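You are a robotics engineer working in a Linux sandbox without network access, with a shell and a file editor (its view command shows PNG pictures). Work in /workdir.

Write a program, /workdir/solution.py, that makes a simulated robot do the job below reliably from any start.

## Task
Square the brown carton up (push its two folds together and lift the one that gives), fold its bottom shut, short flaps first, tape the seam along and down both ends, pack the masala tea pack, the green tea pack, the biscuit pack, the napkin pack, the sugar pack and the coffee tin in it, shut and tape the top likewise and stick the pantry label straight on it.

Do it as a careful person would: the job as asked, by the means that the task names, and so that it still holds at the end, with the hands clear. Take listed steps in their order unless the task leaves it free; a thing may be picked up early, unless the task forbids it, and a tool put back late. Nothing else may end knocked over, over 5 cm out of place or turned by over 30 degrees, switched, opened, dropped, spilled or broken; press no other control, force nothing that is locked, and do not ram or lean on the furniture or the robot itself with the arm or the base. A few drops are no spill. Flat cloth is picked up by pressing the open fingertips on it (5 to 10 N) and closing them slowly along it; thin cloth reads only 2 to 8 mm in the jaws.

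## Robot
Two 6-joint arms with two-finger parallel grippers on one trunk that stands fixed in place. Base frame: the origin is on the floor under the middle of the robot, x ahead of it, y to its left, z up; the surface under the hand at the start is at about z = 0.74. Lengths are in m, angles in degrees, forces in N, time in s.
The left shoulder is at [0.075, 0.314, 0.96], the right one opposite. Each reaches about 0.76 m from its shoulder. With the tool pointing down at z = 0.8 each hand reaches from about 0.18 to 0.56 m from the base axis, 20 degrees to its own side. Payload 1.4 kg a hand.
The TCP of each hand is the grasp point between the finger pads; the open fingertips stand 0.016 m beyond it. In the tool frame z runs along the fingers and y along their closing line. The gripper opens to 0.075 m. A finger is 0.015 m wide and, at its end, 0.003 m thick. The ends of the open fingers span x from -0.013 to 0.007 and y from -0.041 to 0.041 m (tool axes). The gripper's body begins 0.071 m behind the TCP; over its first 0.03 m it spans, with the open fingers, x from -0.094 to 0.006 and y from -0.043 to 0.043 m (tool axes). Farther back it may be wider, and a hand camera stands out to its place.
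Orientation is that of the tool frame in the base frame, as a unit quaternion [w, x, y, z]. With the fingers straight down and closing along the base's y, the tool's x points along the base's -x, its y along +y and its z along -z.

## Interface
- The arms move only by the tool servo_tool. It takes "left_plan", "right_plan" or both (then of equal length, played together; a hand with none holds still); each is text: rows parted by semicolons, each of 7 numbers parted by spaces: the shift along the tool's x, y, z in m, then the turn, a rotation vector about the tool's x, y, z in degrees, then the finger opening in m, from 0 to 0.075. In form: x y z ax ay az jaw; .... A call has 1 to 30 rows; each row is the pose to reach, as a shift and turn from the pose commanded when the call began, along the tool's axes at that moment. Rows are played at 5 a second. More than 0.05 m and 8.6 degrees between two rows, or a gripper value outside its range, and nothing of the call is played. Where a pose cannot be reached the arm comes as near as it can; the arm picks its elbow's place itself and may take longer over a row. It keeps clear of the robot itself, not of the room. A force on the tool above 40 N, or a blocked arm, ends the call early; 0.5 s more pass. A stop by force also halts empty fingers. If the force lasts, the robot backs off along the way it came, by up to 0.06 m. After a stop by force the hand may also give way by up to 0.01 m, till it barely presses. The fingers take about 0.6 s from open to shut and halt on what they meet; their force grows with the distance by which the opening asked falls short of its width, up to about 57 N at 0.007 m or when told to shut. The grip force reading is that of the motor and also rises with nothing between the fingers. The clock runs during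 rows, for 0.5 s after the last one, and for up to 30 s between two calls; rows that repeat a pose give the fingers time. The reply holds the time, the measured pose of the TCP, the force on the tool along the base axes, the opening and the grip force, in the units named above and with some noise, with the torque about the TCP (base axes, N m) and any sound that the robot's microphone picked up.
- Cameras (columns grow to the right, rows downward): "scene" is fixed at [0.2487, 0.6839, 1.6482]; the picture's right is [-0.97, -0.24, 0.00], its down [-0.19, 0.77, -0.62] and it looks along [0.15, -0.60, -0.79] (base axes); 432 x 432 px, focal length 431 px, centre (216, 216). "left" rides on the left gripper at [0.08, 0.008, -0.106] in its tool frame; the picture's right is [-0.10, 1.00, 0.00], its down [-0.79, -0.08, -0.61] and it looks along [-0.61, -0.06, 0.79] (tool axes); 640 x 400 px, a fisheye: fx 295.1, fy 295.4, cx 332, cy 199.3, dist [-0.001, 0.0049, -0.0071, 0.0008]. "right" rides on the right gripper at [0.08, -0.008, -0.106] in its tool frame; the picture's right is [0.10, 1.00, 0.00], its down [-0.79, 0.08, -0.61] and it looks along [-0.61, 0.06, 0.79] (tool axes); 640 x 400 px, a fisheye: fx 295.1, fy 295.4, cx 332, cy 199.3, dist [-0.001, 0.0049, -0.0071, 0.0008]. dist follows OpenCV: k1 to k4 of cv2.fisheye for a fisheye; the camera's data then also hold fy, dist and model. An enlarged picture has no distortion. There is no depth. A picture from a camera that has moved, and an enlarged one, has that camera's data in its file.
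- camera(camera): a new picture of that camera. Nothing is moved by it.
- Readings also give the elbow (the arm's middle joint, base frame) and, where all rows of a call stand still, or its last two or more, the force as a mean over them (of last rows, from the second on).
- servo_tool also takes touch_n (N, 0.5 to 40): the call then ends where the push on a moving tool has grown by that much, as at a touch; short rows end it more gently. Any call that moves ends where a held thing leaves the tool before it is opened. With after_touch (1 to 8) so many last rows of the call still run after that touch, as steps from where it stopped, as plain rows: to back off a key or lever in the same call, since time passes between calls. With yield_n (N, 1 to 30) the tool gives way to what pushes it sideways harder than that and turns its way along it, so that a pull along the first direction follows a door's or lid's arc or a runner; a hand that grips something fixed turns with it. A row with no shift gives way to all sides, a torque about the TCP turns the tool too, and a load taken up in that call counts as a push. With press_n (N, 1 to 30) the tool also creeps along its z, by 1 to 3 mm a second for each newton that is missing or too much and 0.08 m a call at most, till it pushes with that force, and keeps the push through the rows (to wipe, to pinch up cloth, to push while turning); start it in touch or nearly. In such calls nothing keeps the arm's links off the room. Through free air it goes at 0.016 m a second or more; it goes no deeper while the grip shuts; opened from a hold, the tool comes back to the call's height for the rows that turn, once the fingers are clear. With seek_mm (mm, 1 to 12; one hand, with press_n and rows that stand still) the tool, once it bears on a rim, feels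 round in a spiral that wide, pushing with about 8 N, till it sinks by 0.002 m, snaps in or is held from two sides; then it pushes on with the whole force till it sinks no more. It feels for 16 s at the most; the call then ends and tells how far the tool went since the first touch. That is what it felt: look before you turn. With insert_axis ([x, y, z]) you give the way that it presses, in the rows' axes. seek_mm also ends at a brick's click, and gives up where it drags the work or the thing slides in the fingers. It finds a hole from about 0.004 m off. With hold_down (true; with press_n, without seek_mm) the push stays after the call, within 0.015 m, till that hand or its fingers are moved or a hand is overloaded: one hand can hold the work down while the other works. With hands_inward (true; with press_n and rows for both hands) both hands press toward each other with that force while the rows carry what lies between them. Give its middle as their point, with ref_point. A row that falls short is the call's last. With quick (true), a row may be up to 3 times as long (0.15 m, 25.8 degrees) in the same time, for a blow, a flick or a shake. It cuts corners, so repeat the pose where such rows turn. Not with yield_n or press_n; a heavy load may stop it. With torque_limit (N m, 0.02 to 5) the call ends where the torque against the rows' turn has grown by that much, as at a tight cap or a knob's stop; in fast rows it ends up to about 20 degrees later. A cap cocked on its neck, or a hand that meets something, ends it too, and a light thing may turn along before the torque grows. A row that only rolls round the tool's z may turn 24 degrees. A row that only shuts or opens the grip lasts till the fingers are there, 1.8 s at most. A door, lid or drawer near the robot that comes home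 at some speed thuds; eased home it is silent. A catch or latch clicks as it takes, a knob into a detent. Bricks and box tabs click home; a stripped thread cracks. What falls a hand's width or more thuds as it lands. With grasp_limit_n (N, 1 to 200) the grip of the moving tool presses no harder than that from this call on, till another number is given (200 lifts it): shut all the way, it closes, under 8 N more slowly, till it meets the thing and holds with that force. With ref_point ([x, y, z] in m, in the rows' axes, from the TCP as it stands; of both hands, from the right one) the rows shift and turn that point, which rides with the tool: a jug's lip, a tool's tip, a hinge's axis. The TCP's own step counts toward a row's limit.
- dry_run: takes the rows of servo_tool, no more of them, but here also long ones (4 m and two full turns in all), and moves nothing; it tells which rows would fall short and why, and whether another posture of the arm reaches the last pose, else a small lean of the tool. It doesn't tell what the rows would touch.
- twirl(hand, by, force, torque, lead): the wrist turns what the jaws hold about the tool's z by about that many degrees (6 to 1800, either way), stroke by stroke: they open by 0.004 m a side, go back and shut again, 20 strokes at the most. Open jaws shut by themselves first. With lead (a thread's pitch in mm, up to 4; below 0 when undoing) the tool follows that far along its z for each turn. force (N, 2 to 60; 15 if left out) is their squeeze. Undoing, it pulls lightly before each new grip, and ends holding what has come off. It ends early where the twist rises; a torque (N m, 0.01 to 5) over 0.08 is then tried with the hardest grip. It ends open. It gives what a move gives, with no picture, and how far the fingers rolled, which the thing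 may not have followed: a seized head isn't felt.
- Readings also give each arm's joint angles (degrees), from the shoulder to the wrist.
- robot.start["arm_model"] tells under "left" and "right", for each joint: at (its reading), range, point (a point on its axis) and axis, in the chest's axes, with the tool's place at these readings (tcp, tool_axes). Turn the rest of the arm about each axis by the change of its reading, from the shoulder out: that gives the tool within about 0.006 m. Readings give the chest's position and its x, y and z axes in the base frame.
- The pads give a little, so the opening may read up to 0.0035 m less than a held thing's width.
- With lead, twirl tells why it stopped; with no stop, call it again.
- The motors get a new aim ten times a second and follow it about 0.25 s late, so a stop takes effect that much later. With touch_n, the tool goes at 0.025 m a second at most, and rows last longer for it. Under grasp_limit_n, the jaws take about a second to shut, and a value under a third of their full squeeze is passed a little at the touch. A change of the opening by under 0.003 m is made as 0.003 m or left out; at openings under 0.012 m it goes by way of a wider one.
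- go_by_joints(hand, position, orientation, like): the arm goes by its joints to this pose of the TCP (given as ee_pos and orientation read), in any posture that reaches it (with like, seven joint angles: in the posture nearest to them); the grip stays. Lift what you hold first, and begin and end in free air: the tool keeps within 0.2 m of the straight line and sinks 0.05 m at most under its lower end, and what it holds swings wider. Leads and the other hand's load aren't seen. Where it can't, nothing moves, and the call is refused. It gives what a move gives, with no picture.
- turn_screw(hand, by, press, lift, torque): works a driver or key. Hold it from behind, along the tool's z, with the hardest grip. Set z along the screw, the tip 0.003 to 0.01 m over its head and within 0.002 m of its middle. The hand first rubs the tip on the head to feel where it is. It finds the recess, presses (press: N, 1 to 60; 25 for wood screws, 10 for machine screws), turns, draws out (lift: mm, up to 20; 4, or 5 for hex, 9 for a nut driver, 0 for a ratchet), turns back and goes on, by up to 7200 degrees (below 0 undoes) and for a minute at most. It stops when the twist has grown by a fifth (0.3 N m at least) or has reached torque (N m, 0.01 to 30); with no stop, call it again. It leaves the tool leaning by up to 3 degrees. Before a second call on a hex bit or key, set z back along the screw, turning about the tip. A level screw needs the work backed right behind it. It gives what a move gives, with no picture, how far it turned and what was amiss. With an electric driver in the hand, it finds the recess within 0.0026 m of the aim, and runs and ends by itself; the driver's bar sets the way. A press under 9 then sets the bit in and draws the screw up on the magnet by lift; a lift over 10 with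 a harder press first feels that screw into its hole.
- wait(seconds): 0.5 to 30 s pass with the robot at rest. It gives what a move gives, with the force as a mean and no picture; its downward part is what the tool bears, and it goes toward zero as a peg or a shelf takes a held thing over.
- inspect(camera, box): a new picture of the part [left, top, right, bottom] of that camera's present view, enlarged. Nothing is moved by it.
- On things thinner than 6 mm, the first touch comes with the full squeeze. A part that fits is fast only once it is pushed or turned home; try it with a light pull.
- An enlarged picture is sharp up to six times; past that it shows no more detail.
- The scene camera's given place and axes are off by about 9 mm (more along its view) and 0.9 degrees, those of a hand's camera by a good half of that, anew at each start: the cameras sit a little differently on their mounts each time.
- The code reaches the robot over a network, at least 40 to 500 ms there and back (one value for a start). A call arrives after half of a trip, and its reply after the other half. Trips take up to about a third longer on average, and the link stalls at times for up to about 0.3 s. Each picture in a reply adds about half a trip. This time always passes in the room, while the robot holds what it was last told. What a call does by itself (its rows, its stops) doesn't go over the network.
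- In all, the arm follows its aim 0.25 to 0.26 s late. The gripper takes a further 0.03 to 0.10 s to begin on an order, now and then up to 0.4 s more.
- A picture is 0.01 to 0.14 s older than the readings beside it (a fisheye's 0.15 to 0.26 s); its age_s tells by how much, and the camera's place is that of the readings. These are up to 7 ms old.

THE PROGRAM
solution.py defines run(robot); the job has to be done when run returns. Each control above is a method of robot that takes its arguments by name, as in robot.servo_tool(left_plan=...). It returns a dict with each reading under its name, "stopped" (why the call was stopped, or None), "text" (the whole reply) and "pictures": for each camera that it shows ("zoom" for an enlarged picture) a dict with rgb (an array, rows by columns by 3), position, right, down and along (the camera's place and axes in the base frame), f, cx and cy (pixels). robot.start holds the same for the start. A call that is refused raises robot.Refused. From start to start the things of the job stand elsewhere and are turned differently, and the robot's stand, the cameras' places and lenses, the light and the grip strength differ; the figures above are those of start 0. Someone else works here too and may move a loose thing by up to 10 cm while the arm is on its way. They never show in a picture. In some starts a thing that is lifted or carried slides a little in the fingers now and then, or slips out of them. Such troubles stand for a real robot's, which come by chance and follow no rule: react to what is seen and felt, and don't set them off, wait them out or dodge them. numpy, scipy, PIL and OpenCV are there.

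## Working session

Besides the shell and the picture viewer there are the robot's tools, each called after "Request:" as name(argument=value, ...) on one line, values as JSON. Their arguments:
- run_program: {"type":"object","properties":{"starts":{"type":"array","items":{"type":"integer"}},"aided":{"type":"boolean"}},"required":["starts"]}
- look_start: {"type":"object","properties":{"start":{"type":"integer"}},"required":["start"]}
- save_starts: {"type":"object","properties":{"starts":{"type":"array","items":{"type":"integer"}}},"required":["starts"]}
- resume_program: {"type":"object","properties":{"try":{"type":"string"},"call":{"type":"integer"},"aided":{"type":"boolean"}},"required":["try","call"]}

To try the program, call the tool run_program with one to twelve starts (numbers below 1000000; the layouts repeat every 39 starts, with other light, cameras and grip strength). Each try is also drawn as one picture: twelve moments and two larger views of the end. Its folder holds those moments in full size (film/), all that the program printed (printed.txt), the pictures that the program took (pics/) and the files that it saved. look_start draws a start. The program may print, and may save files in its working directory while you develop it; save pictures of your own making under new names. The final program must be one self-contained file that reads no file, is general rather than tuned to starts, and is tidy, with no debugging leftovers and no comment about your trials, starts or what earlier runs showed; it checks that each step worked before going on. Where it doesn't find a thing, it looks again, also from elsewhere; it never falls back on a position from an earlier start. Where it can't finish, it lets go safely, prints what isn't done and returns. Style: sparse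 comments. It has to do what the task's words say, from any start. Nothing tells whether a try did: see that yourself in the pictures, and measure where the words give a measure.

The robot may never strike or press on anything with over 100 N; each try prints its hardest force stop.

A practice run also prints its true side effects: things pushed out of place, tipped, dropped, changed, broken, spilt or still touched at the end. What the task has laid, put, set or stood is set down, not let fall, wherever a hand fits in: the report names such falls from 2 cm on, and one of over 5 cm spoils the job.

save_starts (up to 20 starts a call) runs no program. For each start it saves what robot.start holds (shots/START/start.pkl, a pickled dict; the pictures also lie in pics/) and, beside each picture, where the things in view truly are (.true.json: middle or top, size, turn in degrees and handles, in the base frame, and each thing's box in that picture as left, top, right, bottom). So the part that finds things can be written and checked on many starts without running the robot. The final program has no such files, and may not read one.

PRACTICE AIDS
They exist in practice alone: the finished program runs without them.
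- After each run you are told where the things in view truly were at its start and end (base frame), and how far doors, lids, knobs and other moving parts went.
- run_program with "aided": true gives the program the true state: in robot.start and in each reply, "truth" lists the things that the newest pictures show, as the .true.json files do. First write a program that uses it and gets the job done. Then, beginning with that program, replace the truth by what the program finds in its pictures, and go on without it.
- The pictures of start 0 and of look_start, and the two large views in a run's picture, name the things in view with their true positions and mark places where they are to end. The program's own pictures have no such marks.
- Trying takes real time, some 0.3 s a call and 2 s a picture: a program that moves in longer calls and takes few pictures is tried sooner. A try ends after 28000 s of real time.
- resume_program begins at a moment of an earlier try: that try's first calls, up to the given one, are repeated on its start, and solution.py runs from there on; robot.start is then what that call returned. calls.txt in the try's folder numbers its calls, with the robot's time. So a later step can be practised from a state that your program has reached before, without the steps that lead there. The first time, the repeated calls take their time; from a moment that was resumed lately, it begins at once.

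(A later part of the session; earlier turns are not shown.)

```bash
cd /workdir; cat src/k_tape.py
```

```text
GUN_WEIGHT = vec(-0.01, -0.015, 0), 4.2
GUN_BALLS = np.array([(0, 0, 0, 0.056), (0.06, -0.04, 0, 0.034), (0.1045, -0.058, 0.015, 0.015), (0.1045, -0.058, -0.015, 0.015),
                      (-0.12, -0.027, 0, 0.018), (-0.175, -0.027, 0, 0.018)])
TAPED_AT = flat((0.01, 0, 7), 0)


def gun_grip(lean, way, along, aside=0):
    """The hand's pose in the gun's frame, across the handle."""
    return Pose([along, -0.027, 0.0004 * abs(aside) - 0.008], rot(X, -aside) @ frame(vec(sind(lean), 0, -cosd(lean)), y=way * Y))


TAPING, HANGING = gun_grip(25, -1, -0.083), gun_grip(22, -1, -0.075)
TURNING = [gun_grip(20, 1, -0.115)] + [gun_grip(lean, 1, -0.145, aside) for aside in (0, 12, 24) for lean in (20, 30, 40)]


def stands(gun):
    return bool(abs(gun.R[2, 2]) < 0.5)


def gun_reach(rig, grip, *poses):
    return rig.arm['right'].margin(*[(pose @ grip).shifted(up * Z) for pose in poses for up in (0, 0.09)])


def search_gun(rig, scene):
    sight, fallen = look_round(rig, scene, (2, 4, 5, 6), ['right']), scene.holster is not None
    found = find_gun(sight, scene.boxes('gun'), fallen=fallen)
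    if found[1] < 0.75:
        views = overview(rig, scene, [found[0] @ part for part in GUN], ['right']).views + look_round(rig, scene, (1, 3, 4), ['right']).views
        found = find_gun(Sight(rig, sight.views + views), scene.boxes('gun'), fallen=fallen)
    scene.gun = scene.sure('tape gun', found)


def see_gun(rig, scene):
    """Looks at the gun from where the right hand is. True if it is about where it was thought to be."""
    old = scene.gun
    pose, quality = find_gun(Sight(rig, [rig.look('right')]), near=old)
    if quality < 0.6 or np.linalg.norm(pose.p - old.p) > 0.025:
        search_gun(rig, scene)
        return False
    scene.gun = pose
    return True


def grasp_gun(rig, scene, grip):
    """Shuts the right hand on the gun's handle or roll. False if the gun was not there."""
    rig.travel('right', (scene.gun @ grip).shifted(0.085 * Z), scene.boxes(), jaw=OPEN)
    if not see_gun(rig, scene) or gun_reach(rig, grip, scene.gun) < 2.5:
        return False
    at, scene.gun_home = scene.gun @ grip, scene.gun_home or scene.gun
    width, jaw = (0.025, 0.06) if grip.p[0] < -0.06 else (0.055, OPEN)
    rig.move(right=(at.shifted(0.045 * Z), jaw), speed=0.1)
    rig.move(right=at.shifted(rig.settle('right', at.shifted(0.045 * Z), within=0.003)), speed=0.06)
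    if not rig.ended and rig.pose('right').p[2] < at.p[2] + 0.009:
        rig.settle('right', at)
        rig.move(right=[0.0] * 4, grasp_limit_n=200)
        if abs(rig.width('right') - width) < 0.009:
            return True
    rig.move(right=[jaw, jaw, at.shifted(0.085 * Z)], speed=0.1)
    return False


def release_gun(rig, scene, pose, away=Z):
    rig.load['right'], rig.weight['right'], scene.gun = None, None, pose
    rig.move(right=[min(OPEN, rig.width('right') + 0.037)] * 3 + [(rig.cmd['right'].shifted(0.085 * away), OPEN)], speed=0.08)


def gun_path(start, goal, tip=0):
    """The gun's poses as it slides to a goal and is then tipped sideways by this angle."""
    count = 5 + int(angle(start.R, goal.R) / 30 + np.linalg.norm(goal.p - start.p) / 0.06)
    ahead = unit(goal.R[:, 0] * (1, 1, 0))
    side, raised = cross(ahead, Z), 0.1 * (tip < -60)  # coming to stand on its roller, the gun is held with its handle raised
    tipping = [grounded(goal.p + 0.0008 * a * side, rot(side, raised * a) @ rot(ahead, a) @ goal.R) for a in np.linspace(0, tip, 5) if a]
    return [start.toward(goal, t) for t in np.linspace(0, 1, count)] + tipping


def hand_path(path, grip, last_grip):
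    return [pose @ grip.toward(last_grip, min(k / 4, 1)) for k, pose in enumerate(path)]


def draw_gun(rig, scene, grip, last_grip, goal, tip=0):
    if grasp_gun(rig, scene, grip):
        path = gun_path(scene.gun, goal, tip)
        poses = hand_path(path, grip, last_grip)
        rig.move(right=[rig.arm['right'].braced(p, [(p.p, -1.5 * Z)]) for p in poses] + poses[-1:], speed=0.06, spin=25)
        release_gun(rig, scene, path[-1], -poses[-1].R[:, 2] if tip else Z)
        (search_gun if tip else see_gun)(rig, scene)


def slide_gun(rig, scene, goal, askew=8):
    """Draws and turns the gun on the table."""
    for _ in range(6):
        if np.linalg.norm(scene.gun.p - goal.p) < 0.02 and angle(scene.gun.R, goal.R) < askew:
            return
        grip = max(TURNING, key=lambda grip: min(gun_reach(rig, grip, scene.gun, goal), 8))
        draw_gun(rig, scene, grip, grip, goal)
    raise Failed('the tape gun could not be turned')


def gun_grips(gun):
    """Grips from above on a fallen gun's handle or roll, each with the grip that it settles into."""
    up = gun.R[2]
    side = Pose(-0.027 * Y, rot(X, 90 * round(math.atan2(-up[1], up[2]) * 2 / math.pi))) @ Pose(0.027 * Y)
    for aside in (0, 12, -12, 24, -24):
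        for along, lean, way in itertools.product((-0.115, -0.145), (15, 0, 30, -15, -30, -45), (1, -1)):
            yield side @ gun_grip(lean, way, along, aside), side @ gun_grip(lean, way, along)
        for lean, way in itertools.product((0, 15, -15, 30, -30), (1, -1)) if stands(gun) and not aside else ():
            yield (Pose(0.035 * rot(Z, lean) @ up, frame(rot(Z, lean) @ -up, y=way * Z)),) * 2


def plan_recovery(rig, scene):
    """The grips, goal and tipping angle with which a fallen gun comes nearest to how it lay before."""
    gun, boxes, random = scene.gun, scene.boxes('gun'), np.random.default_rng(0)
    home, tips = scene.holster, (math.copysign(42, -gun.R[2, 1]),) * stands(gun)
    if gun.R[2, 2] < -0.5:  # from its face it can only be stood up while it lies across the arm
        home, tips = flat((scene.bench.p[0] + 0.05, -0.44, 105), gun.p[2]), (80, -80)

    def room(pose):
        return min(gap(np.c_[pose @ GUN_BALLS[:, :3], GUN_BALLS[:, 3]], boxes), scene.inland(pose.p) - 0.03)

    def fits(grip):
        at, itself = gun @ grip, [box_of(gun, part) for part in (GUN_HEAD, GUN[bool(grip.p[0] > -0.06)])]
        return ((at @ finger_points(0.06))[:, 2].min() > TABLE - 0.002 and gun_reach(rig, grip, gun) > 6
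                and all(rig.clearance('right', at.shifted(up * Z), boxes + itself, OPEN) > 0.005 for up in (0, 0.05, 0.085)))

    grips = [pair for pair in gun_grips(gun) if fits(pair[0])]
    way = vec(*(home.p - gun.p)[:2], wrap(yaw_of(home) - yaw_of(gun)))
    steps = [way] + [way * random.random() + random.normal(size=3) * (0.06, 0.06, 40) * random.uniform(0.2, 1.5) for _ in range(400)]
    options = []
    for step, tip in itertools.product(steps, (0, *tips)):
        goal = Pose(gun.p + step * (1, 1, 0), rot(Z, step[2]) @ gun.R)
        end = gun_path(goal, goal, 90 * np.sign(tip))[-1]
        far = max(np.linalg.norm((end @ (-0.13 * X) - rig.arm['right'].base)[:2]) - 0.45, 0)
        options.append((np.linalg.norm(end.p - home.p) + abs(wrap(yaw_of(end) - yaw_of(home))) / 400 + (4 * far - 9) * bool(tip), goal, tip, end))
    for _, goal, tip, end in sorted(options, key=lambda o: o[0]):
        path = gun_path(gun, goal, tip)
        for grip, settled in grips if all(room(pose) > min(room(gun) - 0.003, 0.006) for pose in [end] + path) else ():
            last_grip = settled if tip or stands(gun) else grip
            last = path[-1] @ last_grip
            if rig.clearance('right', last.shifted(0.085 * (-last.R[:, 2] if tip else Z)), boxes, OPEN) > 0.005 and all(
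                    rig.clearance('right', pose, boxes, OPEN) > 0.005 for pose in hand_path(path, grip, last_grip)[::-1]):
                return grip, last_grip, goal, tip
    return None


def pull_gun(rig, scene):
    """With the fingertips, draws the handle of a gun that cannot be gripped to where the arm works best."""
    def top():
        return scene.gun @ vec(-0.14, -0.027, 0) + 0.014 * Z

    way = 0.08 * unit((vec(0.38, -0.4, 0) - top()) * (1, 1, 0))
    R = fingertip_on(rig, 'right', [top(), top() + way], scene.boxes('gun') + [box_of(scene.gun, GUN_HEAD)])
    if R is None:
        raise Failed('the tape gun has fallen out of reach')
    rig.travel('right', against(top() + 0.05 * Z, Z, R), scene.boxes(), jaw=OPEN)
    if see_gun(rig, scene):
        draw_along(rig, 'right', top(), R, way, 5, 2.5)
        search_gun(rig, scene)


def recover_gun(rig, scene):
    """Brings a gun that has slipped out of the fingers back to where it was taken from."""
    if scene.gun is None:
        search_gun(rig, scene)
    for _ in range(10):
        if scene.holster is None or np.linalg.norm(scene.gun.p - scene.holster.p) < 0.04 and angle(scene.gun.R, scene.holster.R) < 20:
            return
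        if plan := plan_recovery(rig, scene):
            draw_gun(rig, scene, *plan)
        else:
            pull_gun(rig, scene)
    raise Failed('the tape gun could not be brought back')


def plan_gun_rest(rig, scene):
    """The nearest pose in which the gun can be taken for taping."""
    options, boxes = [], scene.boxes('gun')
    grips = [grip for grip in TURNING if gun_reach(rig, grip, scene.gun) > 5] or TURNING
    for turn, dx, dy in itertools.product(range(0, 71, 5), np.arange(-0.21, 0.04, 0.03), np.arange(-0.03, 0.16, 0.03)):
        pose = Pose(scene.gun.p + (dx, dy, 0), rot(Z, turn) @ scene.gun.R)
        reach = gun_reach(rig, TAPING, pose)
        if reach > 6 and pose.p[1] < max(scene.gun.p[1] + 0.01, -0.38):
            reach = min(reach, max(gun_reach(rig, grip, pose) for grip in grips) + 5)
            swept = [np.c_[scene.gun.toward(pose, t) @ GUN_BALLS[:, :3], GUN_BALLS[:, 3]] for t in (0.5, 1)]
            room = min(gap(swept[0], boxes) + 0.015, gap(swept[1], boxes), rig.clearance('right', pose @ TAPING, boxes, OPEN))
            options.append((min(reach, 20) + 2 * min(reach, 11) + 1000 * min(room, 0.025) - turn / 10 - 100 * math.hypot(dx, dy), pose))
    if not options:
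        raise Failed('the tape gun is out of reach')
    return max(options, key=lambda o: o[0])[1]


def hold_gun(rig, scene, grip):
    scene.grip = grip
    rig.load['right'] = np.c_[grip.inv() @ GUN_BALLS[:, :3], GUN_BALLS[:, 3]]
    rig.weight['right'] = grip.inv() @ GUN_WEIGHT[0], GUN_WEIGHT[1]


def has_gun(rig):
    return rig.width('right') > 0.017


def watch_gun(rig, scene, slide=0.007):
    """Looks from the right hand how the gun lies in the fingers. False if it has slid or turned in them."""
    view, old = rig.look('right'), scene.grip
    held = view.pose @ rig.mount['right'].inv()

    def grip(x):
        return gun_grip(x[0], -1, x[1]).shifted(x[2] * Z)

    fit = Fit([Patch(view, rig.grey['right'], held @ (0.03 * X), 0.1, 200)], lambda p: np.clip((p.tint[..., 0] - 0.17) / 0.1, -1, 1 - p.like('card')),
              lambda x: [held @ grip(x).inv() @ part for part in GUN], list(itertools.product(range(-8, 53, 10), np.arange(-0.18, -0.065, 0.01), [0])),
              (4, 0.005, 0.003), lambda x: 0.003 * (((x[0] - 22) / 10) ** 2 + (x[2] / 0.006) ** 2))
    if fit.quality > 0.6:
        hold_gun(rig, scene, grip(fit.x))
    print('watch',np.round(fit.x*(1,1000,1000)),round(fit.quality,2))
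    return has_gun(rig) and abs(scene.grip.p[0] - old.p[0]) < slide and angle(scene.grip.R, old.R) < 10


def take_gun(rig, scene):
    for _ in range(5):
        recover_gun(rig, scene)
        if gun_reach(rig, TAPING, scene.gun) < 6:
            slide_gun(rig, scene, plan_gun_rest(rig, scene))
        if grasp_gun(rig, scene, TAPING):
            scene.holster, scene.gun = scene.gun, None
            hold_gun(rig, scene, TAPING)
            rig.move(right=(scene.holster @ TAPING).shifted(0.06 * Z), speed=0.06)
            if has_gun(rig):
                return
            release_gun(rig, scene, scene.holster)
    raise Failed('the tape gun could not be taken')


def put_gun(rig, scene):
    watch_gun(rig, scene)
    for _ in range(3):
        if has_gun(rig):
            rig.travel('right', (scene.holster @ scene.grip).shifted(0.06 * Z), scene.boxes(), speed=0.08, spin=20)
        if not has_gun(rig):
            return release_gun(rig, scene, None)
        if watch_gun(rig, scene, 0.015):
            break
    at = scene.holster @ Pose(scene.grip.p, min(scene.grip.R, HANGING.R, key=lambda R: R[0, 2]))
    rig.move(right=at.shifted(0.015 * Z), speed=0.05, spin=20)
    trim = rig.settle('right', at.shifted(0.015 * Z), within=0.004)
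    rig.weight['right'] = None
    rig.move(right=[at.shifted(trim * (1, 1, 0) + up * Z) for up in (0.025, 0.012, 0.002)], speed=0.04); gs(rig,scene,'down',at)
    release_gun(rig, scene, scene.holster)


def gun_over(carton, along, up, lean):
    """The gun's pose with its roller this far along the seam and above the rim, leaning ahead by this angle."""
    ahead = carton.pose.R[:, 1]
    x, y = -cosd(lean) * Z - sind(lean) * ahead, sind(lean) * Z - cosd(lean) * ahead
    R = np.column_stack([x, y, cross(x, y)])
    return Pose(carton.pose @ vec(0, along, up) - R @ ROLLER, R)


def find_grip(sight, held, grip):
    """The hand's pose in the gun's frame, from the outline of the roll, the tape and the roller."""
    def moved(x):
        return grip @ Pose(x[:3], from_rotvec(np.radians(x[3:])))

    def shape(x):
        gun = held @ moved(x).inv()
        return [gun @ part for part in GUN_TAPE]

    patches = [Patch(v, sight.grey[v.hand], held @ grip.inv() @ vec(0.03, -0.02, 0), 0.14, 256) for v in sight.views]
    spread = vec(0.012, 0.003, 0.006, 2, 8, 2)
    fit = Fit(patches, lambda p: p.like('red', 'orange') - p.like('grey') * (1 - p.dark), shape,
              [vec(0, 0, 0, 0, a, 0) for a in (-10, 0, 10)], spread / 2, lambda x: 0.002 * np.sum((x / spread) ** 2))
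    return moved(fit.x), fit.quality


def see_grip(rig, scene):
    held, grip = rig.pose('right'), scene.grip
    rig.travel('left', vantage(rig, 'left', held @ grip.inv() @ np.vstack(GUN_TAPE), scene.boxes()), scene.boxes(), jaw=OPEN)
    sight = Sight(rig, [rig.look(h) for h in HANDS])
    seen, quality = find_grip(sight, held, grip)
    print('grip',seen,round(quality,2),'true',grip_truth(rig))
    return seen if quality > 0.6 else None


def hold_flaps(rig, scene):
    """The left hand presses both long flaps shut, a finger on each, and so holds the carton on the table."""
    carton = scene.carton
    R = carton.pose.R @ rot(X, -45) @ frame(-Z, x=Y)

    def at(up, force):
        point = carton.pose @ vec(0, 0.075, up)
        return rig.arm['left'].braced(Pose(point - R @ vec(0.007, 0, 0.016), R), [(point, force * Z)])

    rig.travel('left', at(0.085, 0), scene.boxes(), jaw=OPEN)
    rig.settle('left', at(0.085, 0), within=0.003)
    firm = 12 if min(carton.flaps.values()) < 80 else 4
    rig.move(left=[at(0.045, firm / 6), at(0.02, firm * 2 / 3), at(0.003, 12), (at(0.003, 13), 0.045)], speed=0.05)
    return rig.pose('left').p[2] < at(0.016, 0).p[2]


def lift_off(rig, scene):
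    if np.linalg.norm(rig.pose('left').p - scene.carton.pose.p) < 0.13:
        rig.move(left=[rig.pose('left'), rig.pose('left').shifted(scene.carton.pose.R @ vec(0, 0.03, 0.05))], speed=0.06)
        rest(rig, scene, 'left')


def lay_strip(rig, scene, grip):
    """Rolls tape up the right wall and along the seam, and dips the gun beyond the far end, where its blade cuts."""
    carton, trim = scene.carton, np.zeros(3)
    wall, top, ahead = -LONG / 2 - 0.0137, 0.016, carton.pose.R[:, 1]

    def at(along, up, lean, force=0 * Z):
        gun = gun_over(carton, along, up, lean).shifted(carton.pose.R @ trim)
        return rig.arm['right'].braced(gun @ grip, [(gun @ ROLLER, force)])

    def roller():
        return carton.pose.inv() @ (rig.pose('right') @ grip.inv() @ ROLLER)

    def go(*way, free):
        rig.move(right=[at(*w) for w in way], speed=0.04)
        trim[:] += 0.7 * (vec(0, *way[-1][:2]) - roller()) * free
        gs(rig,scene,f'{np.round(1000*roller()).astype(int).tolist()}',grip,'gun.txt')
        if rig.ended or np.abs(trim).max() > 0.05:
            rig.move(right=[rig.pose('right'), rig.pose('right').shifted(0.06 * Z)], speed=0.06)
            raise Failed('the tape gun was held up')

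    rig.travel('right', at(wall - 0.05, -0.055, -32), scene.boxes(), speed=0.08, spin=20)
    if not watch_gun(rig, scene):
        return False
    go((wall - 0.03, -0.055, -32), free=(1, 1, 1))
    go((wall - 0.014, -0.055, -32), free=(1, 1, 1))
    go((wall, -0.055, -32, -ahead), free=(1, 0, 1))
    go((wall, -0.055, -32, -7 * ahead), free=(1, 0, 1))
    against_wall = roller()[1]
    go((wall, -0.035, -31, -7 * ahead), free=(1, 0, 0))
    for up in np.arange(-0.015, 0.06, 0.008):
        go((wall, up, -28, -6 * ahead), free=(1, 0, 0))
        if roller()[1] > against_wall + 0.008 and roller()[2] > 0:
            break
    trim[2] = roller()[2] - top + 0.003
    go((roller()[1], top, -22, 4 * Z), (-0.10, top, -15, 8 * Z), free=(1, 0, 0))
    go((-0.07, top, -12, 8 * Z), free=(1, 1, 0))
    go((-0.035, top, -10, 8 * Z), free=(1, 1, 0))
    carton.flaps.update(near=90, far=90)
    lift_off(rig, scene)
    for along in (0.0, 0.035, 0.07, 0.1):
        go((along, top, -8, 8 * Z), free=(1, 1, 0))
    rig.heard = ''
    go((0.115, top, -8, 4 * Z), (0.13, top, -8, Z), (0.143, 0, -10), (0.15, -0.012, -10), free=0)
    for up in (-0.02, -0.035):
        if 'snap' not in rig.heard:
            go((0.165, up, -10), free=0)
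    rig.move(right=[at(0.17, 0.05, -8), at(0.12, 0.07, -8)], speed=0.06); gs(rig,scene,'cut',grip)
    rig.move(right=at(-0.21, 0.06, -20), speed=0.15)
    return True


def strip_holds(rig, scene):
    """Looks whether the flaps are shut, with tape along the seam and down the right wall."""
    carton = see_carton(rig, scene, flaps=('near', 'far'))
    tail = np.linspace((0, 0, -0.008), (0, 0, -0.036), 10) - (LONG + CARD) / 2 * Y
    out, along = carton.hinge('right')[1], taped(scene.sight, carton, SEAM, Z)
    rig.travel('right', vantage(rig, 'right', carton.pose @ np.vstack([tail - 0.05 * X, tail + 0.05 * X]), scene.boxes(), out), scene.boxes())
    down = taped(Sight(rig, [rig.look('right')]), carton, tail, out); print('taped', along, down)
    if min(carton.flaps['near'], carton.flaps['far']) < 70 or along < 0.88 or down < 0.75:
        return False
    carton.flaps.update(near=90, far=90)
    return True


def tape_once(rig, scene):
    """Takes the gun, lays a strip and puts the gun down again. False if it did not come to that."""
    take_gun(rig, scene)
    try:
        rig.travel('right', gun_over(scene.carton, -0.23, 0.03, -25) @ HANGING, scene.boxes(), speed=0.08, spin=20); gs(rig,scene,'shown',HANGING)
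        grip = watch_gun(rig, scene, 0.022) and see_grip(rig, scene)
        return grip and hold_flaps(rig, scene) and lay_strip(rig, scene, grip)
    finally:
        lift_off(rig, scene)
        put_gun(rig, scene)
        recover_gun(rig, scene)


def tape_end(rig, scene):
    for _ in range(4):
        bring(rig, scene, scene.bench @ TAPED_AT, near=0.025, askew=8)
        if not tape_once(rig, scene):
            see_carton(rig, scene, flaps=('near', 'far'))
        elif strip_holds(rig, scene):
            return
    raise Failed('the tape does not hold')


def half_turn(rig, scene):
    bring(rig, scene, scene.bench @ TAPED_AT @ flat((0, 0, 180), 0))
    scene.carton = scene.carton.renamed()


def return_gun(rig, scene):
    recover_gun(rig, scene)
    slide_gun(rig, scene, scene.gun_home, 12)
```

```bash
cd /workdir; cat exp/dev2.py | head -120; cat exp/drops.py; ls runs/111_start161 runs/111_start161/film | head -40
```

```text
# ---- dev layer 2: logging robot, state snapshots
import time
def freeze(v):
    if isinstance(v,dict): return {k:freeze(x) for k,x in v.items()}
    if isinstance(v,(list,tuple)): return type(v)(freeze(x) for x in v)
    if type(v).__name__ in globals() and isinstance(globals()[type(v).__name__],type) and hasattr(v,'__dict__'):
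        return {'__c':type(v).__name__,**{k:freeze(x) for k,x in v.__dict__.items() if k not in('robot','rig') and not callable(x)}}
    return v
def thaw(v):
        d={k:thaw(x) for k,x in v.items() if k!='__c'}
        if '__c' not in v: return d
        o=object.__new__(globals()[v['__c']]); o.__dict__.update(d); return o
    if isinstance(v,(list,tuple)): return type(v)(thaw(x) for x in v)
    return v
class Spy:
    def __init__(s,robot): s.r=robot; s.start=robot.start; s.T=dict(truth(robot.start)); s.now=dict(s.T); s.n=0; s.t0=time.time()
    def __getattr__(s,k):
        f=getattr(s.r,k)
        if k=='Refused' or not callable(f): return f
        def call(**a):
            r=f(**a); s.n+=1; s.now=truth(r); s.T.update(s.now); return r
        return call
def mark(g,tag,*state):
    """snapshot for resuming: resume at the printed call"""
    g.wait(0.5) if hasattr(g,'wait') else setattr(g,'last',g.robot.wait(seconds=0.5))
    pickle.dump((g.last['clock'],g.robot.n,freeze((g,)+state)),open(f'mark_{tag}.pkl','wb'))
    print(f'[{tag} call {g.robot.n} t={g.last["clock"]:.0f} real {time.time()-g.robot.t0:.0f}]')
def restore(robot,run,tag):
    c,n,st=pickle.load(open(f'/workdir/runs/{run}/mark_{tag}.pkl','rb')); st=thaw(st); g=st[0]
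    g.__dict__.setdefault('weight',dict.fromkeys(HANDS)); g.heard=''
    st[1].__dict__.setdefault('creased',[]); st[1].__dict__.setdefault('found',None)
    old={h:g.reading(h) for h in HANDS}; g.robot=Spy(robot); g.robot.n=n; g.last=robot.start
    d=max(np.linalg.norm(g.reading(h).p-old[h].p) for h in HANDS)
    if d>0.002: print('RESUME MISMATCH',d)
    return st
def keepviews(g,tag,views):
    pickle.dump((freeze(views),dict(g.robot.T),g.grey,dict(g.robot.now)),open(f'views_{tag}.pkl','wb'))
def off(P,Q,per=360): return f"{np.round((P.p-Q.p)[:2]*1000).astype(int).tolist()} {wrap(yaw_of(P)-yaw_of(Q),per):.1f}"
def true_sheet(T):
    P=carton_pose({n:t for n,t in T.items()})[0]; return Pose([*P.p[:2],TABLE],rot(Z,yaw_of(P)))
def scene_errors(S,T):
    t=T['pantry label']; o=['label '+off(S.label,Pose(t['centre'],rot(Z,t['yaw']+90)),180),'gun '+off(S.gun,gun_truth(T))]
    if S.sheet is not None: o.append('sheet '+off(S.sheet,true_sheet(T),180))
    o+=[n[:3]+' '+off(P,Pose(T[n]['centre'],rot(Z,T[n]['yaw'])),180 if 'tin' not in n else .01) for n,P in S.goods.items()]
    print(' | '.join(o))
Rig=_Rig
def rp(g,tag):
    print(' ',tag,*[f"{h[0]} F{np.round(g.force(h)).astype(int).tolist()} w{g.width(h)}" for h in HANDS if np.linalg.norm(g.force(h))>2.5 or g.jaw[h]==0],cstate(g.robot.now),(g.ended or '')[:50])
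def true_good(g,n):
    t=g.robot.T[n]; return Pose(t['centre'],rot(Z,t['yaw']))
def traced(name,say):
    f=globals()[name]
    def w(*a,**k):
        r=f(*a,**k); s=hasattr(a[0],'robot') and _safe(say)(r,*a,**k)
        if s: print(f't{a[0].last["clock"]:.0f} c{a[0].robot.n} {name}',s,(a[0].ended or '')[:60])
        return r
    globals()[name]=w
def carton_err(g,C):
    try: M,th=carton_mid(g.robot.now)
    except Exception: return 'unseen'
    y=M.R[:,1]; z=M.R[:,0]*np.sign(M.R[:,0]@C.pose.R[:,2]); y=y*np.sign(y@C.pose.R[:,1]); e=M.R@vec(0,-cosd(th),sind(th)); x=cross(y,z); e*=np.sign(e@x)
    return f"at {np.round(C.middle(),3).tolist()} yaw {C.yaw():.1f} err {np.round(1000*(C.middle()-M.p)).astype(int).tolist()} {wrap(C.yaw()-math.degrees(math.atan2(-y[0],y[1])),180):.1f} skew {C.skew:.1f}/{math.degrees(math.asin(e@y)):.1f} {[round(v) for v in C.flaps.values()]} {flaps(g.robot.now)}"
LOOKS=[]
_find_carton=find_carton
def find_carton(sight,guess,**k):
    r=_find_carton(sight,guess,**k); LOOKS.append(r[1])
    pickle.dump(freeze((sight.views,sight.grey,guess,k,r,SPY[0].now)),open(f'carton_{SPY[0].n:04d}.pkl','wb')); return r
SPY=[]
_si=Spy.__init__
def _init(s,robot): _si(s,robot); SPY[:]=[s]
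Spy.__init__=_init
per=lambda n: .01 if n==TIN else 180
traced('see_good',lambda r,g,S,n,h: f"{n[:3]} {r} err {off(S.goods[n],true_good(g,n),per(n))}")
traced('pick',lambda r,g,S,n,h,way: f"{n[:3]} {h} {way} {r is not None} w {g.width(h)} inhand {np.round(1000*(g.pose(h).inv()@true_good(g,n).p)).astype(int).tolist()} believed {r and np.round(1000*r.inv().p).astype(int).tolist()}")
traced('put',lambda r,g,S,n,h,grip,goal: f"{n[:3]} {r} {np.round(goal.p,3).tolist()} err {off(goal,true_good(g,n),per(n))}")
traced('drag',lambda r,g,S,n,h,R,goal: f"{n[:3]} {h} err {off(goal,true_good(g,n),per(n))}")
traced('see_sheet',lambda r,g,S: f"{np.round(r.p[:2],3).tolist()} {yaw_of(r):.0f} err {off(r,true_sheet(g.robot.now))}")
traced('see_carton',lambda r,g,S,*a,**k: f"q{max(LOOKS[-1-len(a):]):.2f} "+carton_err(g,r))
def _und(r,g,S): scene_errors(S,g.robot.T); return str(r)
traced('undisturbed',_und)
def grip_truth(g):
    return gun_full(g,g.robot.T).inv()@g.pose('right')
def gs(g,S,tag,grip,file='log.txt'):
    s=''
    if 'red tape gun' in g.robot.now:
        G=gun_full(g,g.robot.now); P=G.inv()@g.pose('right')
        s=f"a{math.degrees(math.atan2(P.R[0,2],-P.R[2,2])):.0f} tcp{np.round(1000*P.p).astype(int).tolist()}"
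        try:
            O=Pose(carton_mid(g.robot.T)[0].p+HIGH/2*Z,S.carton.pose.R); s+=f" true{np.round(1000*(O.inv()@(G@ROLLER))).astype(int).tolist()} C{np.round(1000*O.p).astype(int).tolist()}"
        except Exception: pass
    with open(file,'a') as f: builtins.print(' ',tag,s,'F',np.round(g.force('right')).astype(int).tolist(),' '.join(str(v) for k,v in g.last.items() if 'sound' in k or 'heard' in k),(g.ended or '')[:90],file=f)
traced('grasp_gun',lambda r,g,S,grip: f"{r} w {g.width('right')} gun {np.round(S.gun.p,3).tolist()} {yaw_of(S.gun):.0f} err {off(S.gun,gun_truth(g.robot.T))}")
import traceback,builtins
_play=Rig.play
def _logged(g,rows,**k):
    r=_play(g,rows,**k)
    with open('trace.txt','a') as f: builtins.print(g.robot.n,f"t{g.last['clock']:.0f}",'>'.join([s.name for s in traceback.extract_stack()[-6:-2] if s.name not in('w','<lambda>')][-2:]),*[f"{h[0]}{np.round(1000*g.pose(h).p).astype(int).tolist()}F{np.round(g.force(h)).astype(int).tolist()}w{1000*g.width(h):.0f}".replace(' ','') for h in rows],cstate(g.robot.now),file=f)
    if r: print(f'STOP c{g.robot.n}',[f.name for f in traceback.extract_stack()[-5:-2]],r.replace('approached as far as the arm can','')[:170],[g.joints(h).round().astype(int).tolist() for h in rows])
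    return r
Rig.play=_logged
def print(*a,**k):
    with open('log.txt','a') as f: builtins.print(*a,**k,file=f)
def resumed(robot):
    s=robot.start; best=None
    for f in sorted(glob.glob(f'/workdir/runs/*_start{start_no()}/marks.txt'),reverse=True):
        for line in open(f):
            tag,call,clock,*p=line.split()
            d=abs(float(clock)-s['clock'])*.002+np.abs(np.array(p,float)-(s['left_ee_pos']+s['right_ee_pos'])).max()
            if best is None or d<best[0]-2e-4: best=(d,f.split('/')[-2],tag)
    print('resume',best); return best[2],restore(robot,*best[1:])
_mark=mark
def mark(g,tag,*state):
    _mark(g,tag,*state)
    with open('marks.txt','a') as f: builtins.print(tag,g.robot.n,g.last['clock'],*g.last['left_ee_pos'],*g.last['right_ee_pos'],file=f)
_calibrate=calibrate
def calibrate(g,views,touches=()):
    if touches and SPY: pickle.dump(freeze((g,views,touches,g.robot.T)),open('stock.pkl','wb'))
TAGS='room square stands bshort flaps strip1 half strip2 side upright packed tshort top strip3 half2 strip4 gun label end'.split()
STAGES=[(t,(lambda g,S,n=n,f=f: attempt(g,S,n,globals().get(f.__name__,f)))) for t,(n,f) in zip(TAGS,STEPS)]
STOP=None
RNG=np.random.default_rng(start_no()); BUDGET=[0]
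_tape_end=tape_end
def tape_end(g,S):
    BUDGET[0]=3; _tape_end(g,S); BUDGET[0]=0
_smoothed=Rig.smoothed
def _dropping(g,rows):
    rows=_smoothed(g,rows); r=rows.get('right',[])
    if BUDGET[0] and g.weight['right'] is not None and len(r)>14 and has_gun(g) and traceback.extract_stack()[-3].name=='travel' and RNG.random()<.8:
        BUDGET[0]-=1; k=int(RNG.integers(*((len(r)*6//10,len(r)-4) if traceback.extract_stack()[-4].name!="put_gun" else (1,len(r)//2)))); print(f'DROP c{g.robot.n} at {k}/{len(r)} from',traceback.extract_stack()[-4].name,np.round(r[k][0].p,2).tolist())
        rows['right']=[(p,.04 if k<=i<k+4 else j) for i,(p,j) in enumerate(r)]+[r[-1]]*3
    return rows
Rig.smoothed=_dropping
def run(robot):
    drive(robot,STAGES,stop=STOP)
runs/111_start161:
calls.txt
carton_0237.pkl
carton_0249.pkl
carton_0263.pkl
carton_0277.pkl
carton_0290.pkl
carton_0305.pkl
carton_0318.pkl
carton_0331.pkl
carton_0341.pkl
carton_0399.pkl
carton_0424.pkl
carton_0480.pkl
carton_0492.pkl
carton_0501.pkl
carton_0510.pkl
carton_0520.pkl
carton_0725.pkl
carton_0856.pkl
film
film.png
gun.txt
log.txt
mark_bshort.pkl
mark_flaps.pkl
mark_half.pkl
mark_room.pkl
mark_square.pkl
mark_stands.pkl
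mark_stock.pkl
mark_strip1.pkl
marks.txt
pics
printed.txt
solution.py
stock.pkl
trace.txt

runs/111_start161/film:
```

```bash
cd /workdir; cat src/b_motion.py; sed -n '/^GUN/,$p' src/d_vision.py | head -120
```

```text
FRAME = [(Pose([0.5, 0, TABLE - 0.1]), vec(0.45, 1, 0.1)), (Pose([0.0, 0, 0.872]), vec(0.164, 0.45, 0.029)),
         (Pose([-0.04, 0, 1.3]), vec(0.03, 0.04, 0.5))] + [(Pose([0.06, y, 0.95]), vec(0.05, 0.05, 0.06)) for y in (0.3, -0.3)]
SWEEP = np.radians([0.55, 0.55, 0.5, 0.28, 0.22, 0.11])


class Failed(Exception):
    pass


class Rig:
    """Both arms: keeps the commanded poses and turns waypoints into rows."""

    def __init__(self, robot):
        self.robot = robot
        self.last, self.ended = robot.start, None
        chest = np.array(robot.start['chest position'])
        self.arm = {h: Arm(robot.start['arm_model'][h], chest) for h in HANDS}
        self.given = {h: self.reading(h).inv() @ View(robot.start['pictures'][h]).pose for h in HANDS}
        self.mount = dict(self.given)
        self.sent = {h: self.reading(h) for h in HANDS}
        self.cmd = {h: self.pose(h) for h in HANDS}
        self.jaw = {h: min(OPEN, self.width(h)) for h in HANDS}
        self.load, self.weight, self.heard = dict.fromkeys(HANDS), dict.fromkeys(HANDS), ''
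        self.feel()

    def feel(self):
        self.balls = {h: self.arm[h].balls(self.joints(h), self.shape(h)) for h in HANDS}

    def pose(self, hand):
        return self.arm[hand].true(self.reading(hand))

    def reading(self, hand):
        w, x, y, z = self.last[hand + '_orientation']
        return Pose(self.last[hand + '_ee_pos'], Rotation.from_quat([x, y, z, w]).as_matrix())

    def joints(self, hand):
        return self.arm[hand].solve(self.pose(hand))[0]

    def width(self, hand):
        return self.last[hand + '_gripper_width']

    def force(self, hand):
        return np.array(self.last[hand + '_wrist_force'])

    def move(self, left=None, right=None, speed=0.15, spin=40.0, **options):
        """Each hand gets a list of waypoints: a pose, an opening, or (pose, opening). Both lists are played in step."""
        plans = {h: p if isinstance(p, list) else [p] for h, p in (('left', left), ('right', right)) if p is not None}
        rows = {h: [] for h in plans}
        at = {h: (self.cmd[h], self.jaw[h]) for h in plans}
        for k in range(max(len(p) for p in plans.values())):
            goal, n = {}, 1
            for h, plan in plans.items():
                w = plan[k] if k < len(plan) else None
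                goal[h] = at[h] if w is None else w if isinstance(w, tuple) else (w, at[h][1]) if isinstance(w, Pose) else (at[h][0], w)
                n = max(n, np.linalg.norm(goal[h][0].p - at[h][0].p) / (0.2 * min(speed, 0.235)),
                        angle(goal[h][0].R, at[h][0].R) / (0.2 * min(spin, 41.0)))
            n = math.ceil(n - 1e-6)
            for h in plans:
                (a, ja), (b, jb) = at[h], goal[h]
                rows[h] += [(self.bearing(h, a.toward(b, i / n)), ja + (jb - ja) * i / n) for i in range(1, n + 1)]
            at = goal
        rows = self.smoothed(rows)
        total = len(next(iter(rows.values())))
        size = math.ceil(total / math.ceil(total / 30))
        for first in range(0, total, size):
            if self.play({h: r[first:first + size] for h, r in rows.items()}, **options):
                return self.ended
        self.cmd.update({h: self.arm[h].nearest(at[h][0]) for h in plans})
        return None

    def bearing(self, hand, pose):
        """The nearest command within reach that brings the hand, with what it carries, to this pose."""
        arm, weight = self.arm[hand], self.weight[hand]
        return arm.nearest(pose if weight is None else arm.braced(pose, [(pose @ weight[0], -weight[1] * Z)]))

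    def smoothed(self, rows):
        """Splits the steps that have grown too long where a pose was out of reach."""
        out = {h: [(self.arm[h].true(self.sent[h]), None)] for h in rows}
        for step in zip(*rows.values()):
            ends = {h: (out[h][-1][0], *row) for h, row in zip(rows, step)}
            n = math.ceil(max(max(np.linalg.norm(b.p - a.p) / 0.048, angle(a.R, b.R) / 8.3, 0.1) for a, b, _ in ends.values()))
            for h, (a, b, jaw) in ends.items():
                out[h] += [(a.toward(b, i / n), jaw) for i in range(1, n + 1)]
        return {h: r[1:] for h, r in out.items()}

    def play(self, rows, **options):
        for h, part in rows.items():
            back = self.sent[h].inv()
            steps = [(back @ self.arm[h].read(pose), jaw) for pose, jaw in part]
            options[h + '_plan'] = '; '.join(
                ' '.join(f'{v:.5f}' for v in (*s.p, *np.degrees(rotvec(s.R)), min(max(jaw, 0), OPEN))) for s, jaw in steps)
        self.last = self.robot.servo_tool(**options)
        self.ended = self.last['stopped'] or next((f'{k}: {v}' for k, v in self.last.items() if 'out of reach' in k), None)
        self.heard += ' '.join(str(v) for k, v in self.last.items() if 'sound' in k or 'heard' in k)
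        for h, part in rows.items():
            self.sent[h], self.jaw[h] = self.arm[h].read(part[-1][0]), part[-1][1]
            if self.ended:
                self.rebase(h)
        self.feel()
        return self.ended

    def rebase(self, hand):
        self.cmd[hand], self.sent[hand] = self.pose(hand), self.reading(hand)

    def shape(self, hand, jaw=None):
        if self.load[hand] is None:
            return hand_shape(self.jaw[hand] if jaw is None else jaw)
        return np.vstack([hand_shape(round(self.width(hand), 3)), self.load[hand]])

    def room(self, hand, q, boxes, shape=None):
        """How far the arm at these joint angles stays from the boxes, the robot and the other arm."""
        other = HANDS[hand == 'left']
        balls = self.arm[hand].balls(q, self.shape(hand) if shape is None else shape)
        return min(gap(balls, boxes + FRAME), gap_between(balls, self.balls[other]))

    def clearance(self, hand, pose, boxes, jaw=0.0, tips=True):
        """The room that the hand has at this pose, or -1 out of reach. Its fingertips may be at the table."""
        q, reach = self.arm[hand].solve(pose)
        if reach < 4:
            return -1.0
        balls = self.arm[hand].balls(q, hand_shape(jaw))
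        return min(gap(balls if tips else balls[18:], boxes), gap(balls[18:], FRAME))

    def route(self, hand, a, b, room, margin):
        """Joint angles that lead from a to b and keep this margin, or less near the ends. Two trees grow toward each other."""
        arm, random = self.arm[hand], np.random.default_rng(0)
        ends = [(q, room(q) - 0.003) for q in (a, b)]

        def toward(p, q):
            t, length, last = 0.0, np.abs(q - p) @ SWEEP + 1e-9, p
            while last is not q:
                here = q if t >= 1 else p + t * (q - p)
                spare = room(here) - min(margin, *[least + 0.1 * np.abs(here - end) @ SWEEP for end, least in ends])
                if spare < 0:
                    break
                last, t = here, t + (spare + 0.008) / length
            return last

        def grow(tree, q):
            way = min(tree, key=lambda way: np.abs(way[-1] - q) @ SWEEP)
            tree.append(way + [toward(way[-1], q)])
            return tree[-1]

        if toward(a, b) is b:
            return [a, b]
        trees = [[[a]], [[b]]]
        for k in range(600):
            spread = 8 + k / 8
            q = arm.within(a + (b - a) * random.random() + spread * (random.normal(size=6) * (0.6, 0.7, 0.7, 1, 1, 1) - (0, 0.4, 0.3, 0, 0, 0)), 3)
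            if q[2] < 35 or np.abs(arm.solve(arm.chain(q)[0])[0] - q).max() > 1:
                continue
            first = grow(trees[k % 2], q)
            second = grow(trees[1 - k % 2], first[-1])
            if second[-1] is first[-1]:
                way = (first + second[-2::-1])[::1 - k % 2 * 2]
                for _ in range(2):
                    way = [p + t * (q - p) for p, q in zip(way, way[1:]) for t in (0, 1 / 3, 2 / 3)] + [b]
                    short = [way[0]]
                    while len(way) > 1:
                        way = way[next((i for i in range(len(way) - 1, 1, -1) if toward(way[0], way[i]) is way[i]), 1):]
                        short.append(way[0])
                    way = short
                return way
        return None

    def travel(self, hand, goal, boxes, jaw=None, speed=0.2, spin=40.0):
        """Goes to a pose by the joints, round whatever is in the way."""
        arm, jaw = self.arm[hand], self.jaw[hand] if jaw is None else jaw
        narrow = min(jaw, self.jaw[hand])
        shape = self.shape(hand, narrow)
        a, b = (arm.within(arm.solve(p)[0], 1) for p in (self.cmd[hand], goal))
        ways = (self.route(hand, a, b, lambda q: self.room(hand, q, boxes, shape), margin) for margin in (0.03, 0.02, 0.012, 0.004))
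        way = next(filter(None, ways), None)
        if way is None:
            raise Failed(f'no free way for the {hand} hand')
        poses = []
        for p, q in zip(way, way[1:]):
            poses += [arm.chain(r)[0] for r in np.linspace(p, q, int(np.abs(q - p).max() / 7) + 2)[1:]]
            poses.append(poses[-1])
        self.move(**{hand: [(p, narrow) for p in poses[:-2] + [goal]] + [jaw] * int(jaw > narrow)}, speed=speed, spin=spin)
        astray = np.linalg.norm(self.pose(hand).p - goal.p) > 0.007 or angle(self.pose(hand).R, goal.R) > 2.5
        if astray and not self.ended and self.load[hand] is None:
            self.rebase(hand)
            self.move(**{hand: goal}, speed=0.08)
        return self.ended

    def settle(self, hand, goal, weights=(1, 1, 1), within=0.002):
        """Makes up for friction and sag till the hand stands at the goal. Returns what it added to the command."""
        for _ in range(3):
            miss = (goal.p - self.pose(hand).p) * weights
            if np.linalg.norm(miss) < within or np.linalg.norm(self.cmd[hand].p + miss - goal.p) > 0.03 or self.force(hand) @ unit(miss) < -15:
                break
            self.move(**{hand: self.cmd[hand].shifted(0.9 * miss)}, speed=0.05)
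        return self.cmd[hand].p - goal.p

    def wait(self, seconds):
        self.last = self.robot.wait(seconds=seconds)

    def touch(self, hand, direction, reach, step=0.005):
        """Steps along a direction till the hand no longer follows. False if nothing was met."""
        start, stuck = self.cmd[hand], 0.0
        for k in range(1, round(reach / step) + 1):
            before = self.pose(hand).p
            self.move(**{hand: start.shifted(k * step * direction)}, speed=0.05)
            went = (self.pose(hand).p - before) @ direction
            stuck = stuck + step - went if went < 0.5 * step else 0.0
            if self.ended or stuck > 0.0065 and k > 2:
                return True
        return False

    def look(self, hand):
        view = View(self.robot.camera(camera=hand)['pictures'][hand])
        view.hand, view.jaw, view.read = hand, self.width(hand), view.pose @ self.given[hand].inv()
        return self.place(view)

    def place(self, view):
        """Gives a hand's picture the true pose of its camera and a mask of what the gripper leaves free."""
        mount = self.mount[view.hand]
        view.pose = self.arm[view.hand].true(view.read) @ mount
        rows, columns = np.indices(view.rgb.shape[:2])
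        hidden = (np.hypot(columns - view.c[0], rows - view.c[1]) > 308).astype(np.uint8)
        fingers = finger_points(view.jaw)
        body = [(x, y, z) for x in (-0.098, 0.008) for y in np.linspace(-0.05, 0.05, 5) for z in (-0.068, -0.085, -0.16)]
        for part in [np.vstack([fingers[s * fingers[:, 1] > 0], (0.008, s * (view.jaw / 2 + 0.032), -0.058)]) for s in (1, -1)] + [body]:
            cv2.fillConvexPoly(hidden, cv2.convexHull(np.round(view.project(part, mount)).astype(np.int32)), 1)
        view.free = cv2.dilate(hidden, np.ones((7, 7), np.uint8)) == 0
        return view
GUN = [drum(0.053, -0.024, 0.024), block((-0.19, -0.039, -0.015), (-0.062, -0.015, 0.015))]
GUN_HEAD = block((0.04, -0.072, -0.029), (0.118, 0, 0.027))
GUN_TAPE = [GUN[0], drum(0.012, -0.024, 0.024, ROLLER), np.array([(*p, z) for p in ((0.047, 0.025), (0.094, -0.064)) for z in (-0.024, 0.024)])]
# The gun rests on its side plate, on its face, on roll and handle, or on roller and handle.
GUN_RESTS = [np.eye(3), rot(X, 180), rot(Y, -20.7) @ rot(X, -90), rot(Y, -6) @ rot(X, 90)]
SHEET_TOP = 0.011
SHEET = [block((-0.1355, -0.2965, 0), (0.1355, 0.1265, SHEET_TOP))]
LABEL, FEEDER = block((-0.057, -0.038, 0), (0.057, 0.038, 0)), block((-0.034, -0.059, -0.075), (0.086, 0.059, 0))


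def find_good(sight, name, taken=(), near=None, on_end=False):
    """A good on the table or, if its last pose is given, near that and at that height."""
    colour, size = GOODS[name][0], np.roll(GOODS[name][1], -on_end)
    pale = name not in (TIN, 'biscuit pack')
    z = TABLE + size[2] / 2 if near is None else near.p[2]
    body = drum(size[0] / 2, -size[2] / 2, size[2] / 2) if name == TIN else CORNERS * size / 2

    def evidence(p):
        own = np.maximum(p.like(colour), pale * (p.white - p.cream))
        return cv2.morphologyEx(own - p.table - p.cream - p.like('card') * (0.3 if colour == 'red' else 1), cv2.MORPH_CLOSE, np.ones((5, 5)))

    def fit(at, yaws=range(0, 180, 20), detail=(0.085, 96, 0.008)):
        pose, quality = search(sight, evidence, [body[1::2], body], [at], yaws, z, *detail, 0.1)
        if colour == 'blue':
            white = sum(np.vdot(p.cover([pose @ body[1::2]]) * p.free, p.white - p.like('blue')) for p in sight.patches(pose.p, 0.085, 64))
            quality *= 1 if (white > 0) == (name == 'napkin pack') else 0.75
        return pose, quality

    if near is not None and (found := fit(near.p, yaw_of(near) + vec(-30, -15, 0, 15, 30), (0.08, 128, 0.006)))[1] > 0.78:
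        return found
    plan = sight.plan(round(z, 2) + 0.01, lambda p: p.like(colour)) * outside(taken, 0.008)
    if name == 'napkin pack':
        plan = sight.plan(round(z, 2) + 0.01, lambda p: p.white - p.cream) * np.minimum(cv2.GaussianBlur(plan, (0, 0), 4), 0.05) * outside(taken, 0.015)
    plan = plan * (1 if near is None else np.linalg.norm(TABLETOP[..., :2] - near.p[:2], axis=2) < 0.15)
    for places in (peaks(plan, 0.015), peaks(plan, 0.015, 8, 0.1)):
        found = max(map(fit, places), key=lambda f: f[1])
        if found[1] > 0.6:
            break
    return found


def gun_colours(p):
    return p.like('red', 'orange') - p.table - p.like('card')


def grounded(place, R):
    """The gun with these axes, touching the table, with its roll over this place."""
    return Pose([*place[:2], TABLE - (np.vstack(GUN + [GUN_HEAD]) @ R[2]).min()], R)


def find_gun(sight, taken=(), near=None, fallen=False):
    def fit(R, shape, places, yaws, *detail):
        if R[2, 2] < -0.5:  # the side plate hides most of the roll
            shape = [GUN[0][GUN[0][:, 1] > 0.034 + 0.7 * GUN[0][:, 2]], GUN[1]]
        pose, quality = search(sight, gun_colours, [part @ R.T for part in shape], places, yaws, grounded(0 * Z, R).p[2], *detail)
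        return Pose(pose.p, pose.R @ R), quality

    if near is not None:
        return fit(rot(Z, -yaw_of(near)) @ near.R, GUN, [near.p], yaw_of(near) + vec(-20, -10, 0, 10, 20), 0.2, 256, 0.008)
    red, orange = (sight.plan(TABLE + 0.05, lambda p: p.like(colour)) for colour in ('red', 'orange'))
    free = outside(taken) * (TABLETOP[..., 1] < -0.1)
    if fallen:
        places = peaks((orange + 0.5 * red) * free, 0.035, 3, 0.4)
        return max((fit(R, GUN + GUN_TAPE[1:], places, range(0, 360, 10), 0.22, 192) for R in GUN_RESTS), key=lambda f: f[1])
    return fit(GUN_RESTS[0], GUN, peaks(red * cv2.GaussianBlur(orange, (0, 0), 7) * free, 0.025, 2), range(0, 360, 10), 0.22, 192)


def find_edge(sight):
    """The x of the table's near edge, where the picture turns lighter all along a line."""
    def step(p):
        return np.clip((np.roll(p.light, -2, 0) - np.roll(p.light, 2, 0)) / 0.15, 0, 1) * np.roll(p.like('grey'), -2, 0)

    rise = sight.plan(TABLE, step)[2:38, 60:230].mean(1)
    return TABLETOP[2 + rise.argmax(), 0, 0]


def find_sheet(sight, near=None):
    centre = peaks(sight.plan(TABLE + 0.005, lambda p: p.like('card')), 0.08, 1)[0] if near is None else near @ (-0.085 * Y)
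    yaws = range(-80, 91, 10) if near is None else yaw_of(near) + vec(-20, -10, 0, 10, 20)
    pose, quality = search(sight, lambda p: 2 * p.like('card') - 1 + p.dark, [SHEET[0] + 0.085 * Y], [centre], yaws, TABLE, 0.3, 256)
    return pose @ Pose(0.085 * Y), quality


def find_label(sight, near=None):
    if near is None:
        dark = cv2.GaussianBlur(sight.plan(LABEL_HEIGHT, lambda p: p.dark), (0, 0), 9)
        plan = sight.plan(LABEL_HEIGHT, lambda p: p.white) * dark * (TABLETOP[..., 0] > 0.4) * (TABLETOP[..., 1] < 0)
    places = peaks(plan, 0.025, 2) if near is None else [near]
    return search(sight, lambda p: 2 * np.clip(p.light / 0.3 + 0.5, 0, 1) - 1, [LABEL], places, range(-80, 91, 10), LABEL_HEIGHT, 0.085, 128, 0.008)
```

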